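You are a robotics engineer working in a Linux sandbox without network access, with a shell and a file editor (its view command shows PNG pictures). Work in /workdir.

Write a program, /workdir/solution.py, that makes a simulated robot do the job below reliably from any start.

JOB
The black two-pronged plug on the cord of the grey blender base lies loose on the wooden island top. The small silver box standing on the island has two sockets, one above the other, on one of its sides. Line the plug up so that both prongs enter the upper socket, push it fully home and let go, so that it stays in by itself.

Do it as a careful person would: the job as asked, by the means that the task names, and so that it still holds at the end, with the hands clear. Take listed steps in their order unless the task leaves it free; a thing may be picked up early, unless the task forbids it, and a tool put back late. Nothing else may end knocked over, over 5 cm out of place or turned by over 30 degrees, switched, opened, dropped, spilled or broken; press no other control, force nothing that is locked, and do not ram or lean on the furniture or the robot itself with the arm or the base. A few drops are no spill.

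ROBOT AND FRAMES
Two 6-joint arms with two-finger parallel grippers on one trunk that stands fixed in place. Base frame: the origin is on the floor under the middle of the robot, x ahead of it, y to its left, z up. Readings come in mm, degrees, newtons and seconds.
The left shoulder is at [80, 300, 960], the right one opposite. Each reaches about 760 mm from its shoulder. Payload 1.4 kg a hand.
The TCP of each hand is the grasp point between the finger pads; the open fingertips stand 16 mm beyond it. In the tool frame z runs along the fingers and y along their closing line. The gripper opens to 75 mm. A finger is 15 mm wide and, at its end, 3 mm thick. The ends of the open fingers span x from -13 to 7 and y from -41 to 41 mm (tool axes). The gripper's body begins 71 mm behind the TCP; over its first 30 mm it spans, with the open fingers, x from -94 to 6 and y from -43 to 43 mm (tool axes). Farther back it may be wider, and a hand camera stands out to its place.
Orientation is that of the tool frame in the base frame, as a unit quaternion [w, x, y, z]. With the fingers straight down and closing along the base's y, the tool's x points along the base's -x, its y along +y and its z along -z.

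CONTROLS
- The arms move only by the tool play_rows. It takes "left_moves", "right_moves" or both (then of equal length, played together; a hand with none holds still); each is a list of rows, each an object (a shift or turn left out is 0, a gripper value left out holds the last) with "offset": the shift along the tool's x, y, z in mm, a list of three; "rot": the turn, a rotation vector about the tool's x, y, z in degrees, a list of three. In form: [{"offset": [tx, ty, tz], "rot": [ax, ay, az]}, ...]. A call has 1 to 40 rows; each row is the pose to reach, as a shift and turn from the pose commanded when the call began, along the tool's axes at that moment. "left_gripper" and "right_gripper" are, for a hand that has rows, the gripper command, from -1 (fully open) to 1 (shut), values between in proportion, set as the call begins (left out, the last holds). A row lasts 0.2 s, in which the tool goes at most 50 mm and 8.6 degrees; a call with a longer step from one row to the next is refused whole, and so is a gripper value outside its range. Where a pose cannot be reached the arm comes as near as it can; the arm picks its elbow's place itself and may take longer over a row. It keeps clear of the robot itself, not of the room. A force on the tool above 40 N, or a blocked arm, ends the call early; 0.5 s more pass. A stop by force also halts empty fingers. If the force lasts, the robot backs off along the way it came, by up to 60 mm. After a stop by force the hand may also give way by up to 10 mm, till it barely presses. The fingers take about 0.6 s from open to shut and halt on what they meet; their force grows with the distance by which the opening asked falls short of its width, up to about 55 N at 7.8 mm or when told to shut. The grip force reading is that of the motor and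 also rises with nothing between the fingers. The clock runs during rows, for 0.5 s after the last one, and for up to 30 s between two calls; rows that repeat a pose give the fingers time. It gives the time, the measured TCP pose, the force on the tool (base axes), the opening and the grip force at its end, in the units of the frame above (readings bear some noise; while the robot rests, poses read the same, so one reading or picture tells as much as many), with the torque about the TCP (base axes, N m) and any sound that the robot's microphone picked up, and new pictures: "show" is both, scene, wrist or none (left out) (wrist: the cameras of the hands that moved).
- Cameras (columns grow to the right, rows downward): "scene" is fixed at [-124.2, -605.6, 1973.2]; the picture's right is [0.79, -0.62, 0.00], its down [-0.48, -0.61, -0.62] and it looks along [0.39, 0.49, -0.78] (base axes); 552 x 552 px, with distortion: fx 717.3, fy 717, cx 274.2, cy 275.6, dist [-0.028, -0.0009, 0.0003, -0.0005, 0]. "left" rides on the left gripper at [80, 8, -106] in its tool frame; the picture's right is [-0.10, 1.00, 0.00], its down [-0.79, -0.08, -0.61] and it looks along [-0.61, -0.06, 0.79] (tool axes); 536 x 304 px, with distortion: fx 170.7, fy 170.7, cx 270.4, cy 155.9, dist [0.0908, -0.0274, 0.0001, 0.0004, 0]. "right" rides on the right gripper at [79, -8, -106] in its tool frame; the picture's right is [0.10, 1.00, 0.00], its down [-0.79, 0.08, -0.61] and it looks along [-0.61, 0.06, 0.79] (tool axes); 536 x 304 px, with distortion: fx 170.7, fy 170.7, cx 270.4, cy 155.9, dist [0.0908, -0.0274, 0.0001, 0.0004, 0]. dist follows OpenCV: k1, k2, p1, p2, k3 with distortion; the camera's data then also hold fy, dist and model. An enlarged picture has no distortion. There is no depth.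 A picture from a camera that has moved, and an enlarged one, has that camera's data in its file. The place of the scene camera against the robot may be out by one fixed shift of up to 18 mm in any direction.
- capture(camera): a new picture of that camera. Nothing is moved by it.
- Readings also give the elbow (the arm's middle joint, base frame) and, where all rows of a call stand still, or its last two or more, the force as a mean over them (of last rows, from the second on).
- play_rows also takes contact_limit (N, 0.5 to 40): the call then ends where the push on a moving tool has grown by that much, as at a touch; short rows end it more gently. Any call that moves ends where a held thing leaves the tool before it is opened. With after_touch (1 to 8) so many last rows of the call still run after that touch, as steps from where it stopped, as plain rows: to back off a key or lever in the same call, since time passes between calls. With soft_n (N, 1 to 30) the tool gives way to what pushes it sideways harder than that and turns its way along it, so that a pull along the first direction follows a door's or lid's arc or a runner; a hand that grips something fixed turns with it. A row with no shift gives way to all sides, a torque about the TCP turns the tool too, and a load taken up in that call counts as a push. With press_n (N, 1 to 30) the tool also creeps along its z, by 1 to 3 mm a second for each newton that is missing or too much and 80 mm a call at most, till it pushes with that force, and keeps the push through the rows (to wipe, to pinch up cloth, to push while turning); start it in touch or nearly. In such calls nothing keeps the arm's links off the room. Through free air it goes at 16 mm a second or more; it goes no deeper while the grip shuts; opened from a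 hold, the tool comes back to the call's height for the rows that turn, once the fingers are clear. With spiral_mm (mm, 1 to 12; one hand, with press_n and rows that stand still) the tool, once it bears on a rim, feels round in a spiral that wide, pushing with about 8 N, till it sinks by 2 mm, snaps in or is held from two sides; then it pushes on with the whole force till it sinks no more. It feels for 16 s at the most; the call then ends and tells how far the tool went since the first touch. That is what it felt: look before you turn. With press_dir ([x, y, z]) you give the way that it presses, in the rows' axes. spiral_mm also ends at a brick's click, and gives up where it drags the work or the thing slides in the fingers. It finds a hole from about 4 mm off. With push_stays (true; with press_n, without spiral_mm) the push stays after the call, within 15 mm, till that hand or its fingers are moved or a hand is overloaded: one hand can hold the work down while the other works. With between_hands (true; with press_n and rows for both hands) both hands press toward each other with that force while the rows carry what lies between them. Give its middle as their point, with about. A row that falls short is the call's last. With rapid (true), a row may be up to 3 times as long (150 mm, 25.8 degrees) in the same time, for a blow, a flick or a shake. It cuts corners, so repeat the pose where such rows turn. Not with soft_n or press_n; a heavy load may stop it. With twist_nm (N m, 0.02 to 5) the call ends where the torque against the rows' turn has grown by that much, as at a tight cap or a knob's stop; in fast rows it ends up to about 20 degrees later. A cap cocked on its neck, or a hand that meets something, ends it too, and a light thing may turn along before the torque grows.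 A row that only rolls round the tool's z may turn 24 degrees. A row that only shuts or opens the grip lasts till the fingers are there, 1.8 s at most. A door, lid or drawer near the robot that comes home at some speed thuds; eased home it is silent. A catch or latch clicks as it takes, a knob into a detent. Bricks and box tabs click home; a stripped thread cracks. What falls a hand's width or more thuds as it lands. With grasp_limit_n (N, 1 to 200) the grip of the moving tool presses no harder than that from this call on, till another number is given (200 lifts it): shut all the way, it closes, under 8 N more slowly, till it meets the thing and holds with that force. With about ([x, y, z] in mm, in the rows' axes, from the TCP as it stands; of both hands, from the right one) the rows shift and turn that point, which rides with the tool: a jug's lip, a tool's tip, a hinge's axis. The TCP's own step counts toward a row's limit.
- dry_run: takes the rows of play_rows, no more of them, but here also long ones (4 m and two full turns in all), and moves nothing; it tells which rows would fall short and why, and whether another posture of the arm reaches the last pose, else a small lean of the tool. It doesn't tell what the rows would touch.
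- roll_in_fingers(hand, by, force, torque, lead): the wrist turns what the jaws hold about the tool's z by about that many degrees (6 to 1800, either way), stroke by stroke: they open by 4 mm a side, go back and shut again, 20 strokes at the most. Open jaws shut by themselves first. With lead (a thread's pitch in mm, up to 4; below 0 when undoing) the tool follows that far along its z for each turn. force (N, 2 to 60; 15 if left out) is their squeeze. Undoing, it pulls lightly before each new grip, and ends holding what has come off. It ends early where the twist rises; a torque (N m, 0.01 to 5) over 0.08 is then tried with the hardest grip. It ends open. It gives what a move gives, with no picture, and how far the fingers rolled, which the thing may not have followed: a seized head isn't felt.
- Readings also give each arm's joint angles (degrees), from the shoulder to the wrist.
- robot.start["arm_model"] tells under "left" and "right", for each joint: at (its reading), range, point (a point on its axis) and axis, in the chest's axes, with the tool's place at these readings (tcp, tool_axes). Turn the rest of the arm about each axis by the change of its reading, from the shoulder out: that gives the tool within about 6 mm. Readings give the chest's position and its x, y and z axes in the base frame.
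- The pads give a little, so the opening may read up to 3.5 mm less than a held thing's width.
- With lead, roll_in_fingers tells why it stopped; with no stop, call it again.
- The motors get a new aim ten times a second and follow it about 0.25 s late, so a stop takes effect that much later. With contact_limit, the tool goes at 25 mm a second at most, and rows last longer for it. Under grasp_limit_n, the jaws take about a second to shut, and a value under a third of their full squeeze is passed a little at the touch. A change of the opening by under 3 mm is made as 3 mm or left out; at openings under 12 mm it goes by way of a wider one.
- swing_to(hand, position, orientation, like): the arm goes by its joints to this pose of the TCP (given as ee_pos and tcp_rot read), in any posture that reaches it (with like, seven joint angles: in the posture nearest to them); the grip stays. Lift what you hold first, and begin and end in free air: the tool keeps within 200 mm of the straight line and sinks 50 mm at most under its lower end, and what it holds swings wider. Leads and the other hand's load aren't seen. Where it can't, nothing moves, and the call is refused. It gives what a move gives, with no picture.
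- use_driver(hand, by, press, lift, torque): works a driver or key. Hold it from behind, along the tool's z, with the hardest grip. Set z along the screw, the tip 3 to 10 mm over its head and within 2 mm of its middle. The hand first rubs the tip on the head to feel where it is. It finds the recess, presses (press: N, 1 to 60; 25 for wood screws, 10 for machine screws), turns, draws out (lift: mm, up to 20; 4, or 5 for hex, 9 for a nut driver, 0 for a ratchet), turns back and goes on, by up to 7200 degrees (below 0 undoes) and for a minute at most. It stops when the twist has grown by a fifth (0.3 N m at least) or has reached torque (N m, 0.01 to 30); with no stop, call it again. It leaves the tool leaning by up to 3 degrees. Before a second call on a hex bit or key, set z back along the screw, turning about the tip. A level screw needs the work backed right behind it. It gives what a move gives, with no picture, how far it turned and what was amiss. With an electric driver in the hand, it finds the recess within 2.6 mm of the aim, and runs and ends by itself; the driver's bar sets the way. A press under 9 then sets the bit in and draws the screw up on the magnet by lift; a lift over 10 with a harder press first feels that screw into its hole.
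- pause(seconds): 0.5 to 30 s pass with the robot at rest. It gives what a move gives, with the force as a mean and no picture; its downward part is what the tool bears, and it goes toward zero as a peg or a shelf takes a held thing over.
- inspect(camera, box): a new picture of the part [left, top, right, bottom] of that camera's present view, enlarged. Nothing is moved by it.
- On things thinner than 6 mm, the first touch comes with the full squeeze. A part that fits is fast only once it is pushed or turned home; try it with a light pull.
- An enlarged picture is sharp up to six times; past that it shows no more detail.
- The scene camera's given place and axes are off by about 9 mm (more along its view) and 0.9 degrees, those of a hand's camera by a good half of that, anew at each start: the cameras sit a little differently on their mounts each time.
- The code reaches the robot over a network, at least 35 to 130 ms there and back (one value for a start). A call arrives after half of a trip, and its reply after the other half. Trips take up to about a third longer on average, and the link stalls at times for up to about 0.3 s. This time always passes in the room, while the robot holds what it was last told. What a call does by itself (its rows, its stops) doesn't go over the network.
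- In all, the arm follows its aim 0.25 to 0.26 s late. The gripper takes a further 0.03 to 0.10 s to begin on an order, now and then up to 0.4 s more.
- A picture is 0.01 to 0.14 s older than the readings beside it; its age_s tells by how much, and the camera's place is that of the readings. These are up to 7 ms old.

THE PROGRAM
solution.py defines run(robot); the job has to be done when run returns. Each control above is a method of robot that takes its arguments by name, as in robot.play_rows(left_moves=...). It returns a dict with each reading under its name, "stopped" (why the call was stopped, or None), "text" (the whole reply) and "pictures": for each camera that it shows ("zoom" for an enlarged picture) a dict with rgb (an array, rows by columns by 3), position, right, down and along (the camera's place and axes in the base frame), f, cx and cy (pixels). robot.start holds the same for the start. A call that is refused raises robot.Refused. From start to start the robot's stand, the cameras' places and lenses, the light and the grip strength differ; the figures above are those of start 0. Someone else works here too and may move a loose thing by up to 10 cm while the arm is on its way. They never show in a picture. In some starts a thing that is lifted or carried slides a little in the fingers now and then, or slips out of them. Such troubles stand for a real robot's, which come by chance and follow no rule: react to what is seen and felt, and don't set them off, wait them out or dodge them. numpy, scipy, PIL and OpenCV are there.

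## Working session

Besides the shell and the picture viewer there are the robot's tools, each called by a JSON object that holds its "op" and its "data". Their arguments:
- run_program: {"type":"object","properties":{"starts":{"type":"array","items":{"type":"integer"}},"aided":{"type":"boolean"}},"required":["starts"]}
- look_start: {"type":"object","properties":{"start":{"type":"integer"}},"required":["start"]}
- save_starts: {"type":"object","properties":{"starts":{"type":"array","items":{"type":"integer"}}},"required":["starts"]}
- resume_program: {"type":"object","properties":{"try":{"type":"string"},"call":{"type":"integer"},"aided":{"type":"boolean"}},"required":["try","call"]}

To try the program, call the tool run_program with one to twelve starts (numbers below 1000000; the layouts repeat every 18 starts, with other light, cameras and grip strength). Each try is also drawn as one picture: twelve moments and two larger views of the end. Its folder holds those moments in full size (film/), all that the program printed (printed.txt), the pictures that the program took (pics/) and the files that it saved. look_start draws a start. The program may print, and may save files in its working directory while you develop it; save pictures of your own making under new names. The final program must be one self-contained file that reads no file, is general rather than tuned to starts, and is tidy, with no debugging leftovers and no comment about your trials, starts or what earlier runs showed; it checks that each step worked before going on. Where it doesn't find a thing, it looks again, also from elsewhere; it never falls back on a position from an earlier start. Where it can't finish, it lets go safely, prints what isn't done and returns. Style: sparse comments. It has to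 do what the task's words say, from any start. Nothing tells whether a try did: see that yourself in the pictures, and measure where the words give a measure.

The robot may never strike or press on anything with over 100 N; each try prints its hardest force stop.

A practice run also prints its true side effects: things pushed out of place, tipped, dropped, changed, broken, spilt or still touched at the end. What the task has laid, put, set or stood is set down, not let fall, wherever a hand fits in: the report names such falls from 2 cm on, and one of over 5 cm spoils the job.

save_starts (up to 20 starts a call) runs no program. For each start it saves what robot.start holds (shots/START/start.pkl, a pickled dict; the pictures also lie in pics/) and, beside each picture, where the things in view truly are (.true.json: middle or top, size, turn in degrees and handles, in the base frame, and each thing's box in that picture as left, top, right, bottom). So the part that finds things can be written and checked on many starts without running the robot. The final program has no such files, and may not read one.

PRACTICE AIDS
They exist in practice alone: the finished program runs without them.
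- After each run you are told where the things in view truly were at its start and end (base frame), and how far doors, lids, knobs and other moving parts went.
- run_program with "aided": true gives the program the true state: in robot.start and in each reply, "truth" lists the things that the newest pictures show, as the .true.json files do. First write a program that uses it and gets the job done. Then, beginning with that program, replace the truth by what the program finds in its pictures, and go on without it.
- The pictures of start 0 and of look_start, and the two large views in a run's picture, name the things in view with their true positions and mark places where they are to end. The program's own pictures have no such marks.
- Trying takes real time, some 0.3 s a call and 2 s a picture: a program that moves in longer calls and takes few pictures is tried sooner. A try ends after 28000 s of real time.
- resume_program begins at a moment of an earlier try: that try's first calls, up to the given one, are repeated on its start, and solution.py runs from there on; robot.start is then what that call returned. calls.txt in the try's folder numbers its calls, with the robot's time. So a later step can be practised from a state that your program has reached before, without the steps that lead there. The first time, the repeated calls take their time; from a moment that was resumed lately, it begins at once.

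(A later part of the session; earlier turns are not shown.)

```bash
cd /workdir && ls && wc -l src/*.py && cat mk.sh && cat src/f_job.py
```

```text
__pycache__
brief.sh
dev.py
dv.py
e1.py
kin.py
ld.py
lg.py
lib0.py
mk.sh
out.sh
ov.py
pics
runs
sheet.py
shots
show.sh
solution.py
src
start0
t1.py
t10.py
t11.py
t12.py
t13.py
t14.py
t15.py
t16.py
t17.py
t18.py
t19.py
t2.py
t20.py
t21.py
t22.py
t23.py
t24.py
t25.py
t26.py
t27.py
t28.py
t29.py
t3.py
t30.py
t4.py
t5.py
t6.py
t7.py
t8.py
t9.py
tmp
x1.py
x2.py
x3.py
x4.py
x5.py
x6.py
x7.py
x8.py
x9.py
  135 src/a_geo.py
  113 src/b_socket.py
  121 src/c_shape.py
   60 src/d_plug.py
   59 src/d_prongs.py
  185 src/e_arm.py
  283 src/f_job.py
  956 total
cat src/*.py "$@" > solution.py; python3 -m py_compile solution.py
# ---------------------------------------------------------------- the job

def leaning(pitch, azimuth=0.0):
    """Fingers ahead and down by pitch degrees, closing sideways."""
    return turn(np.radians(azimuth) * Z) @ turn(np.radians(90 + pitch) * Y)


LOOKOUTS = [Pose((390, 190, 1050), leaning(58)), Pose((420, 40, 1070), leaning(52, 10)),
            Pose((380, 280, 1080), leaning(58, -30)), Pose((400, 100, 1100), leaning(50, -15))]
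FINGERTIP = np.array([0, 0, 16.0])
GRASP = Pose([1.5, 0, 11.5] - leaning(19) @ FINGERTIP, leaning(19))
KEYED = Pose(R=turn(np.pi * Z))
APPROACH = np.array([[-60, 0, 80], [-36, 0, 58], [-22, 0, 46]])
LIFT = 45.0
SIGHT_GAP, SIGHT_HEIGHT = 35.0, 37.0
SIGHTINGS = 2.1, 1.85, 1.6, 1.4, 1.2, 1.0
MOUTH = 2.5
AIM_TRIM = np.array([-1.3, -0.4, 0])
AIMS = np.array([(0, 0), (2.8, 0), (-2.8, 0), (0, 0), (0, -2.8), (0, 2.8), (3, 3), (-3, -3), (3, -3), (-3, 3)])
PUSHES = 25, 29, 35
ROOM = 170.0
ATTEMPTS = 8


class Job:
    def __init__(self, robot):
        self.arm = Arm(robot)
        self.calibrated = False
        self.socket = None
        self.held = None
        self.measures = []
        self.taken = None
        self.refusals = 0

    def spot_socket(self):
        for pixel in pale_specks(self.arm.picture())[:5]:
            socket = find_socket(self.arm.enlarge(pixel, 180))
            if socket:
                return socket

    def spot_plug(self):
        view = self.arm.picture()
        for point in dark_lumps(view, self.socket.p[2] - SOCKET_HEIGHT)[:4]:
            plug = recognise_plug(self.arm.look_at([point], 30), point)
            if plug:
                return plug

    def survey(self, spot, name):
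        for lookout in LOOKOUTS:
            if self.arm.plan(lookout):
                self.arm.move(lookout)
                self.calibrated = self.calibrated or self.arm.calibrate()
                found = spot()
                if found:
                    return found, lookout
        raise Trouble(f"the {name} was not found")

    def clutter(self):
        return [self.arm.tool(finger) for finger in fingers(self.arm.opening)]

    def follow_plug(self, plug):
        """Before a dark background the outline gives the plug's direction, but not its distance."""
        guess = plug if leans(plug) else stood_up(plug)
        fits = []
        for reach in 15, 40:
            view = self.arm.look_at(plug(np.concatenate([BODY, RELIEF])), reach)
            doubt = spread(reach / 2, 8 if leans(plug) else (3, 0.7, 1))
            fits.append(plug_shape(self.clutter()).find(view, [guess], reach, doubt, (-reach / 2, 0, reach / 2)))
            if fits[-1][1] > 0.6:
                return fits[-1][0]
        seen, quality = max(fits, key=lambda fit: fit[1])
        if quality < 0.25:
            raise Trouble("the plug is not where it was seen")
        return Pose(view.pose.p + unit(seen.p - view.pose.p) * np.linalg.norm(plug.p - view.pose.p), plug.R)

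    def heading(self, plug):
        """The way to come at the plug: along its width, as far as the box leaves the hand room for that."""
        out = unit(self.socket.z * [1, 1, 0])
        along = np.cross(out, Z) * np.sign(out[1])
        room = (plug.p - self.socket.p) @ out
        angle = np.clip(np.arctan2(plug.x @ out, plug.x @ along), -0.6, np.clip((room - 58) / 65, -0.3, 0.7))
        return np.cos(angle) * along + np.sin(angle) * out

    def pick(self, plug):
        """A flat hand keeps the broad fingers behind the cord, whose arch would twist the plug if squeezed."""
        arm = self.arm
        heading = self.heading(plug)
        awkward = leans(plug) or degrees_between(heading, stood_up(plug).x) > 6
        arm.grip(60 if awkward else 52)
        for standoff in APPROACH:
            arm.move(stood_up(plug, heading) @ GRASP.shifted(standoff), 15)
            plug = self.follow_plug(plug)
            heading = heading if awkward else plug.x
        grasp = stood_up(plug, heading) @ GRASP.shifted([5 * awkward, 0, 0])
        arm.move(grasp.shifted(6 * (Z - heading)), 10)
        arm.move(grasp, 3)
        arm.level(lambda: (arm.tool(FINGERTIP) - grasp(FINGERTIP))[2], FINGERTIP, Z, 1.8)
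        self.held, self.measures, self.taken = GRASP.inv(), [], arm.tool
        for opening in 30, 0, 0:
            arm.grip(opening)
        if arm.opening < 3:
            raise Trouble("the fingers missed the plug")
        arm.move(self.taken.shifted(LIFT * Z), 10)
        if awkward:
            raise Trouble("the plug lay awkwardly and is stood up first")
        self.see_held()

    def see_held(self):
        """The middle of the last three measurements counts, as one alone may be the light's doing."""
        if not 16.5 < self.arm.opening < 21.5:
            raise Trouble("the plug is not squarely between the fingers")
        guess = self.arm.tool @ self.held
        seen, support = measure_held(self.arm.look_at(guess(LINES_HELD.reshape(-1, 3)), 13), guess)
        self.measures = self.measures[-2:] + [(GRASP.inv().step_to(self.arm.tool.inv() @ seen), support.sum() > 4.5)]
        clear = [step for step, is_clear in self.measures if is_clear]
        if 2 * len(clear) < len(self.measures):
            raise Trouble("the plug cannot be made out in the hand")
        self.held = GRASP.inv().nudged(np.median(clear, 0))
        across, _, along = self.held.inv()(FINGERTIP)
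        if not (-5 < across < 8 and 7.5 < along < 17) or degrees_between(self.held.z, GRASP.inv().z) > 8:
            raise Trouble("the plug has slipped in the fingers")

    def see_socket(self, margin):
        view = self.arm.look_at(self.socket(HOLES), margin)
        socket = find_socket(view, 90, 300) or track_socket(view, self.socket, spread(margin / 3, 2))
        self.socket = socket or self.socket
        return socket is not None

    def hand_at(self, gap, aim=(0, 0), lean=0.0):
        """The hand's pose that holds the plug before the socket, leaning away from the plate by some degrees."""
        return self.socket @ Pose([*aim, gap]) @ KEYED @ Pose(R=turn(np.radians(lean - 1.5) * Y)) @ self.held.inv()

    def height(self, hand):
        """How far before the plate the camera is."""
        return self.socket.inv()(hand(self.arm.mount.p))[2]

    def face(self):
        return self.arm.tool(self.held.p)

    def gap(self):
        return self.socket.inv()(self.face())[2]

    def slant(self):
        """The sideways run of the swivel joint's arc, per millimetre of gap."""
        way = self.arm.sweep(SWIVEL, self.face()) @ self.socket.R
        return way[:2] / way[2]

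    def offer(self, gap, aim=(0, 0), stride=10):
        self.arm.move(self.hand_at(gap, aim + self.slant() * min(gap - MOUTH, 10)), stride)

    def miss(self, aim):
        """How far from the aim the swivel joint alone would land the plug."""
        return self.socket.inv()(self.face())[:2] - self.slant() * (self.gap() - MOUTH) - aim

    def line_up(self):
        """The camera loses the holes near the plate, so the drift of their sightings is carried forward.
        The first one is left out of that: the joints came to it from the other side of their play."""
        lean = np.interp(SIGHT_HEIGHT, [self.height(self.hand_at(SIGHT_GAP, lean=a)) for a in (0, 20)], (0, 20))
        shares, places, levels = [], [], []
        for share in SIGHTINGS:
            self.arm.move(self.hand_at(share * SIGHT_GAP, lean=share * lean), 10)
            self.see_held()
            if self.see_socket(12 if shares else 30):
                shares.append(share)
                places.append(self.socket.p)
                levels.append(self.socket([0, 0, self.gap()])[2])
        if len(shares) < 4:
            raise Trouble("the socket cannot be made out from near by")
        x, y, _ = np.polyfit(shares[1:], places[1:], 1)[1]
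        self.socket = Pose((x, y, np.mean(levels[1:])), self.socket.R) @ Pose(AIM_TRIM)

    def take_aim(self, aim):
        self.offer(22, aim, 5)
        self.see_held()
        for gap in 14, 10.5, 9, 9, 9:
            self.offer(gap, aim)
            if gap < 12 and abs(self.miss(aim)[0]) < 0.6 and abs(self.miss(aim)[1]) < 5:
                break
        self.arm.level(lambda: self.miss(aim)[1], self.held.p, self.socket.y, 0.5)

    def enter(self):
        """Bring the plug lightly onto the plate. In the holes it no longer slides when the arm reaches on."""
        arm = self.arm
        arm.turn_joint(SWIVEL, -(self.gap() + 9) / (arm.sweep(SWIVEL, self.face()) @ self.socket.z), 12)
        for depth in 6, 10:
            before = self.face()
            arm.move(arm.tool.shifted(-depth * self.socket.z), 2, touching=True)
        slid = np.linalg.norm(self.face() - before)
        arm.relax()
        arm.relax()
        return slid < 2.2

    def push_home(self):
        """Push harder each time until it snaps, then try it with a light pull.
        Each push ebbs at once: were it held, its long lead would count as a blocked arm."""
        arm = self.arm
        joints, face, way = arm.joints, self.face(), -self.socket.z
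        for peak in PUSHES:
            rise = np.arange(4, peak - 1, 4)
            stopped = arm.press([*rise, peak, *rise[::-1]], way, face, joints)
            if stopped or arm.snapped:
                break
        if not arm.snapped and self.refusals > 1:
            arm.shove(way, face, arm.joints)
        arm.press([0, 1.5, 3, 3], -way, face, joints)
        fast = np.linalg.norm(self.face() - face) < 6
        arm.relax()
        self.refusals += not fast
        return fast

    def plug_in(self):
        self.arm.move(self.hand_at(100), 15)
        self.see_held()
        self.line_up()
        for aim in AIMS:
            for _ in range(3):
                self.take_aim(aim)
                entered = self.enter()
                if entered and self.push_home():
                    return
                self.arm.move(self.arm.tool.shifted(10 * self.socket.z), 4)
                if not entered:
                    break
        raise Trouble("the prongs did not go home in the holes")

    def let_go(self, rise):
        arm = self.arm
        arm.grip(32)
        arm.grip(FULL_OPENING)
        self.held = None
        retreats = [arm.tool.shifted(rise * Z - back * arm.tool.z) for back in (80, 65, 50, 35)]
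        arm.move(next(filter(arm.plan, retreats), retreats[-1]), 10)

    def put_back(self):
        """Stand whatever the fingers still hold on the table, square to the robot's reach and well before the box."""
        arm = self.arm
        if self.held is None:
            return
        out = unit(self.socket.z * [1, 1, 0])
        plug = self.taken @ GRASP.inv()
        place = plug.p + out * max(0, ROOM - (plug.p - self.socket.p) @ out)
        hand = Pose(place, axes(Z, np.cross(out, Z) * np.sign(out[1]))) @ GRASP
        try:
            if self.gap() < 60 and abs(arm.tool.y[2]) > 0.7:
                arm.move(arm.tool.shifted((90 - self.gap()) * out), 8)
            if arm.opening > 3:
                arm.move(hand.shifted(LIFT * Z), 12)
                arm.move(hand.shifted((-10 if arm.opening > 16.5 else 10) * Z), 5, touching=True)
                arm.relax()
        finally:
            self.let_go(40)

    def is_seated(self, socket, lookout):
        """From where the bare socket was first seen, its white face must now be covered by the black plug."""
        self.arm.move(lookout)
        view = self.arm.look_at(socket(HOLES), 25)
        upper, lower = (np.median(sample(view.grey, view.project(socket(block((-4, y - 4, 6), (4, y + 4, 12))))))
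                        for y in (0, -SOCKET_PITCH))
        return upper < 0.6 * lower

    def run(self):
        self.arm.move(self.arm.tool.shifted(90 * Z))
        socket, lookout = self.survey(self.spot_socket, "socket")
        for _ in range(ATTEMPTS):
            self.socket = socket
            try:
                self.pick(self.survey(self.spot_plug, "plug")[0])
                self.plug_in()
            except Trouble as trouble:
                print("Starting over:", trouble)
                self.put_back()
            else:
                self.let_go(0)
            if self.is_seated(socket, lookout):
                return
        raise Trouble("no attempt held")


def run(robot):
    try:
        Job(robot).run()
    except Trouble as trouble:
        print("Not done: the plug is not in the upper socket;", trouble)
```

```bash
cd /workdir && cat src/e_arm.py && cat dev.py && cat x9.py && cat brief.sh
```

```text
# ---------------------------------------------------------------- the left arm and its camera

DEAD_ZONE = np.radians([0.16, 0.5, 0.4, 0.25, 0.1, 0.1])
STIFFNESS = np.array([80.0, 80.0, 80.0, 10.0, 10.0, 10.0]) * 1000  # N mm per radian
FULL_OPENING = 75.0
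SWIVEL, WRIST_PITCH, WRIST_ROLL = 0, 3, 5


class Arm:
    """Moves are planned joint by joint, so that the command can lead each joint by its friction."""

    def __init__(self, robot):
        self.robot = robot
        model = robot.start["arm_model"]["left"]
        chest = Pose(robot.start["chest position"], np.transpose(robot.start["chest axes"]))
        self.used = np.linalg.norm(model["axis"], axis=1) > 0.5
        self.zero = np.radians(model["at"])[self.used]
        self.limits = np.radians(model["range"])[self.used].T + np.radians([[1.5], [-1.5]])
        self.pivots = chest(model["point"])[self.used]
        self.hinges = unit(np.array(model["axis"])[self.used] @ chest.R.T)
        self.home = chest @ Pose(model["tcp"], axes(model["tool_axes"][2], np.array(model["tool_axes"][0])))
        self.lead = np.zeros(6)
        self.snapped = False
        self.read(robot.start)
        self.lens = View(robot.start["pictures"]["left"])
        self.mount = self.tool.inv() @ self.lens.pose

    def read(self, reply):
        self.reply = reply
        w, x, y, z = reply["left_tcp_rot"]
        self.tool = Pose(reply["left_ee_pos"], Rotation.from_quat([x, y, z, w]).as_matrix())
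        self.joints = self.solve(self.tool, np.radians(reply["left_joint angles"])[self.used], False)[0]
        self.opening = reply["left_opening"]
        self.force = np.array(reply["left_contact_force"])
        for sound in re.findall("snap|pop", str(reply.get("heard"))):
            self.snapped = sound == "snap"

    def forward(self, joints):
        """The tool's pose and Jacobian."""
        chain, pivots, hinges = Pose(), [], []
        for pivot, hinge, angle in zip(self.pivots, self.hinges, joints - self.zero):
            pivots.append(chain(pivot))
            hinges.append(chain.R @ hinge)
            R = turn(hinge * angle)
            chain = chain @ Pose(pivot - R @ pivot, R)
        tool = chain @ self.home
        return tool, np.vstack([np.cross(hinges, tool.p - pivots).T, np.transpose(hinges)])

    def solve(self, target, joints, limited=True):
        weight = np.repeat([1.0, 200.0], 3)
        for _ in range(40):
            tool, jac = self.forward(joints)
            miss = weight * np.r_[target.p - tool.p, turn_vector(target.R @ tool.R.T)]
            if np.linalg.norm(miss) < 0.02:
                break
            jac = jac * weight[:, None]
            step = np.linalg.solve(jac.T @ jac + 25 * np.eye(6), jac.T @ miss)
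            joints = joints + step * min(1, 0.3 / np.abs(step).max())
            if limited:
                joints = np.clip(joints, *self.limits)
        return joints, np.linalg.norm(miss) < 1.0

    def plan(self, target, stride=25.0, joints=None):
        """Joint angles along the straight way to a pose, or None where it leaves the arm's reach."""
        joints = self.joints if joints is None else joints
        start = self.forward(joints)[0]
        step = start.step_to(target)
        count = int(min(38, 1 + max(np.linalg.norm(step[:3]) / stride, np.degrees(np.linalg.norm(step[3:])) / 5)))
        path = []
        for i in range(1, count + 1):
            joints, reached = self.solve(start.nudged(step * i / count), joints)
            if not reached:
                return None
            path.append(joints)
        return path

    def play(self, commands, **options):
        start = self.forward(self.joints + self.lead)[0]
        steps = [start.step_to(self.forward(joints)[0]) for joints in commands]
        rows = [{"offset": step[:3].tolist(), "rot": np.degrees(step[3:]).tolist()} for step in steps]
        try:
            reply = self.robot.play_rows(left_moves=rows + rows[-1:], **options)
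        except self.robot.Refused as refusal:
            raise Trouble(f"a move was refused ({refusal})")
        self.read(reply)
        self.lead = np.zeros(6) if reply["stopped"] else commands[-1] - self.joints
        return reply["stopped"]

    def lead_along(self, path):
        """Commands for a path, and the way that each joint goes last."""
        commands, lead, sense = [], np.clip(self.lead, -DEAD_ZONE, DEAD_ZONE), np.zeros(6)
        mark = self.joints
        for joints in path:
            moving = np.abs(joints - mark) > np.radians(0.04)
            sense = np.where(moving, np.sign(joints - mark), sense)
            lead, mark = np.where(moving, sense * DEAD_ZONE, lead), np.where(moving, joints, mark)
            commands.append(joints + lead)
        return commands, sense

    def move(self, target, stride=25.0, touching=False):
        path = self.plan(target, stride)
        if path is None:
            raise Trouble("the arm cannot reach there")
        before = self.joints
        commands, sense = self.lead_along(path)
        self.follow(commands)
        if not touching:
            followed = (sense != 0) & (np.abs(self.joints - before) > np.radians(0.1))
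            self.lead = np.where(followed, sense * DEAD_ZONE, np.clip(self.lead, -DEAD_ZONE, DEAD_ZONE))

    def follow(self, commands):
        stopped = self.play(commands)
        if stopped:
            raise Trouble(f"a move was stopped ({stopped})")

    def relax(self):
        self.follow([self.joints])

    def press(self, newtons, way, point, joints, **options):
        """Lead the joints, from the given angles, so that the hand bears on a point with one force after the other."""
        tool, jac = self.forward(joints)
        torques = np.outer(newtons, jac.T @ np.r_[way, np.cross(point - tool.p, way)])
        return self.play(list(joints + torques / STIFFNESS + DEAD_ZONE * np.tanh(torques / 500)), **options)

    def shove(self, way, point, joints):
        """Press up to the robot's own force limit, then drop whatever push is left."""
        self.press([4, 8, 12, 16, 20, 20, 20, 20], way, point, joints, press_n=28, press_dir=(way @ self.tool.R).tolist())
        self.read(self.robot.swing_to(hand="left", position=self.reply["left_ee_pos"],
                                      orientation=self.reply["left_tcp_rot"], like=self.reply["left_joint angles"]))
        self.lead = np.zeros(6)

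    def turn_joint(self, index, angle, rows=1):
        """Only this joint is told to move, so friction holds the others where they are."""
        start, step = self.joints + self.lead, np.eye(6)[index] * angle / rows
        self.follow([start + step * i for i in range(1, rows + 1)])

    def sweep(self, index, point):
        """How a point that rides with the hand moves, per radian of a joint."""
        tool, jac = self.forward(self.joints)
        return jac[:3, index] + np.cross(jac[3:, index], point - tool.p)

    def level(self, excess, point, up, tolerance):
        """Take out a height error with the wrist alone, in steps that its friction lets through."""
        self.relax()
        for _ in range(8):
            high = excess()
            if abs(high) < tolerance:
                break
            joint = WRIST_PITCH if abs(high) > 1.8 else WRIST_ROLL
            self.turn_joint(joint, -np.clip(high, -2.5, 2.5) / (self.sweep(joint, self.tool(point)) @ up))

    def grip(self, opening):
        lead = self.lead
        stopped = self.play([self.joints + lead], left_gripper=1 - 2 * opening / FULL_OPENING)
        self.lead = self.lead if stopped else lead

    def camera(self):
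        self.lens.pose = self.tool @ self.mount
        return self.lens

    def picture(self):
        return View(self.robot.capture(camera="left")["pictures"]["left"], self.camera().pose)

    def enlarge(self, pixel, width):
        size = self.lens.size
        half = np.clip(width, 90, size[0] - 2) / 2 * size / size[0]
        middle = np.clip(pixel, half, size - half)
        box = [int(edge) for edge in (*(middle - half), *(middle + half))]
        return View(self.robot.inspect(camera="left", box=box)["pictures"]["zoom"], self.camera().pose)

    def look_at(self, points, margin):
        lens = self.camera()
        pixels = lens.project(points)
        span = np.ptp(pixels, axis=0) + 2 * margin * lens.scale(np.mean(points, 0))
        return self.enlarge((pixels.min(0) + pixels.max(0)) / 2, (span / lens.size).max() * lens.size[0])

    def calibrate(self):
        """Place the camera against the open fingers, where its own picture shows them."""
        view = self.look_at(self.tool(np.concatenate(fingers(FULL_OPENING))), 18)
        seen, quality = OPEN_FINGERS.find(view, [self.tool], 18, spread(6, 0.3), (-6, 6))
        if quality > 0.5:
            self.mount = seen.inv() @ view.pose
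        return quality > 0.5




# ---- development logging
import pickle, traceback
LOG=[]
class Spy:
    def __init__(s,r): s._r=r; s.start=r.start; s.Refused=r.Refused; s.last=r.start; LOG.append(('start',{},r.start))
    def __getattr__(s,n):
        def f(**kw):
            out=getattr(s._r,n)(**kw); LOG.append((n,kw,out))
            if n=='play_rows': s.last=out
            return out
        return f
def _tr(r):
    for t in r.get('truth') or []:
        if t['name']=='blender plug': return t['centre']+[t['yaw'],t['tilt']]
def _p(p): return np.round(np.r_[p.p,np.degrees(turn_vector(p.R))],1).tolist()
def _wrap(cls,name,after):
    if not hasattr(cls,name): return
    f=getattr(cls,name)
    def g(self,*a,**k):
        try: out=f(self,*a,**k)
        except Trouble as t:
            LOG.append(('note',name,'TROUBLE %s'%t)); raise
        LOG.append(('note',name,after(self,a,out))); return out
    setattr(cls,name,g)
_play=Arm.play
def _play2(self,commands,**o):
    q,l=self.joints,self.lead; out=_play(self,commands,**o); LOG.append(('joints',dict(q0=q,lead=l,cmd=commands[-1],q1=self.joints),None)); return out
Arm.play=_play2
_fit=Shape.find
def _fit2(self,view,*a,**k):
    out=_fit(self,view,*a,**k); LOG.append(('fit',dict(pose=(out[0].p,out[0].R),cam=(view.pose.p,view.pose.R),shape=self.__dict__),out[1])); return out
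Shape.find=_fit2
def _q(): return round([l for l in LOG if l[0]=='fit'][-1][2],2)
def _tl(): return _tr([l for l in LOG if l[0] in('inspect','play_rows')][-1][2])
def _heard(a): return [l for l in a.reply.get('text','').split('\n') if not l.startswith(('t:','left_','right_','chest','left joints','right joints','stops so'))]
_wrap(Arm,'calibrate',lambda s,a,o:(o,_q(),_p(s.mount)))
_wrap(Arm,'move',lambda s,a,o:(_p(s.tool)[:3],'err',np.round(s.tool.p-a[0].p,1).tolist(),_tl(),'F',s.force.tolist(),*_heard(s)))
_wrap(Arm,'press',lambda s,a,o:(max(a[0]),_p(s.tool)[:3],'F',s.force.tolist(),o,_tl(),*_heard(s)))
_wrap(Arm,'grip',lambda s,a,o:(a[0],s.opening,o,_tl(),*_heard(s)))
_wrap(Job,'spot_socket',lambda s,a,o:o and _p(o))
_wrap(Job,'spot_plug',lambda s,a,o:o and (_p(o),_q()))
_wrap(Job,'follow_plug',lambda s,a,o:(_p(o),_q(),_tl()))
_mh=measure_held
def measure_held(view,guess):
    out=_mh(view,guess); LOG.append(('held',dict(pose=(out[0].p,out[0].R),guess=(guess.p,guess.R),cam=(view.pose.p,view.pose.R)),out[1])); return out
_wrap(Job,'see_held',lambda s,a,o:('tip',np.round(s.held.inv()(FINGERTIP),1).tolist(),'pitch',round(_p(s.held)[4]+109,1),'raw',np.round(s.measures[-1][0][[0,2,4]]*[1,1,57],1).tolist(),round([l for l in LOG if l[0]=='held'][-1][2].sum(),1),_tl()))
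_wrap(Job,'see_socket',lambda s,a,o:(o,np.round(s.socket.p,1).tolist(),np.round(np.degrees(turn_vector(s.socket.R@axes(Y,-X).T)),1).tolist(),'h',round(s.height(s.arm.tool),1),'face',np.round(s.socket.inv()(s.face()),1).tolist()))
def _now(s):
    r=s.robot
    return _tr(r._r.capture(camera='left')) if 'truth' in r.start else None
_wrap(Job,'offer',lambda s,a,o:(a[0],np.round(s.miss((0,0)),1).tolist(),_tl()))
_wrap(Arm,'turn_joint',lambda s,a,o:(a[0],round(np.degrees(a[1]),2),_p(s.tool)[:3],_tl(),'F',s.force.tolist(),*_heard(s)))
_fc=lambda s:np.round(s.socket.inv()(s.face()),1).tolist()
_wrap(Job,'take_aim',lambda s,a,o:(a[0],'miss',np.round(s.miss(a[0]),1).tolist(),_fc(s),_tl()))
_wrap(Job,'enter',lambda s,a,o:(o,_fc(s),_tl()))
_wrap(Job,'push_home',lambda s,a,o:(o,_fc(s),_tl()))
_wrap(Job,'put_back',lambda s,a,o:(_tl(),))
_wrap(Job,'let_go',lambda s,a,o:(_tl(),))
_wrap(Job,'line_up',lambda s,a,o:(np.round(s.socket.p,1).tolist(),))
_wrap(Arm,'settle',lambda s,a,o:(_p(s.tool),'F',s.force.tolist(),*_heard(s)))
_wrap(Job,'is_seated',lambda s,a,o:(o,))
_wrap(Arm,'shove',lambda s,a,o:(_p(s.tool)[:3],'F',s.force.tolist(),_tl()))
_wrap(Job,'survey',lambda s,a,o:(a[1],))
_run=run
def run(robot):
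    try: _run(Spy(robot))
    except Exception: traceback.print_exc()
    pickle.dump(LOG,open('log.pkl','wb'))
    with open('notes.txt','w') as f:
        for l in LOG:
            if l[0]=='note': print(l[1],*(l[2] if isinstance(l[2],tuple) else [l[2]]),file=f)

# experiment: let the plug go at the k-th look, then leave the recovery to the program
_see=Job.see_held; _count=[0]
def _see2(self):
    _count[0]+=1
    if _count[0]==_K[0]:
        self.arm.grip(_K[1]); self.arm.grip(_K[1]); self.arm.grip(0); self.arm.grip(0); print('dropped at',_K,'opening',self.arm.opening,_tl())
    return _see(self)
Job.see_held=_see2
_run0=_run
def _run(robot):
    import os
    s=int(os.getcwd().split('start')[-1]); global _K
    _K=[(2,60),(5,26),(9,60),(9,26),(7,60),(1,60)][s%6]
    _run0(robot)
for d in runs/$1; do echo == $d; grep "^take_aim\|^enter\|^push_home\|TROUBLE\|^press\|^put_back\|^is_seated\|^shove\|^spot_plug" $d/notes.txt | sed 's/\.0\b//g; s/, /,/g' | cut -c1-${3:-130} | head -${2:-30}; done
```

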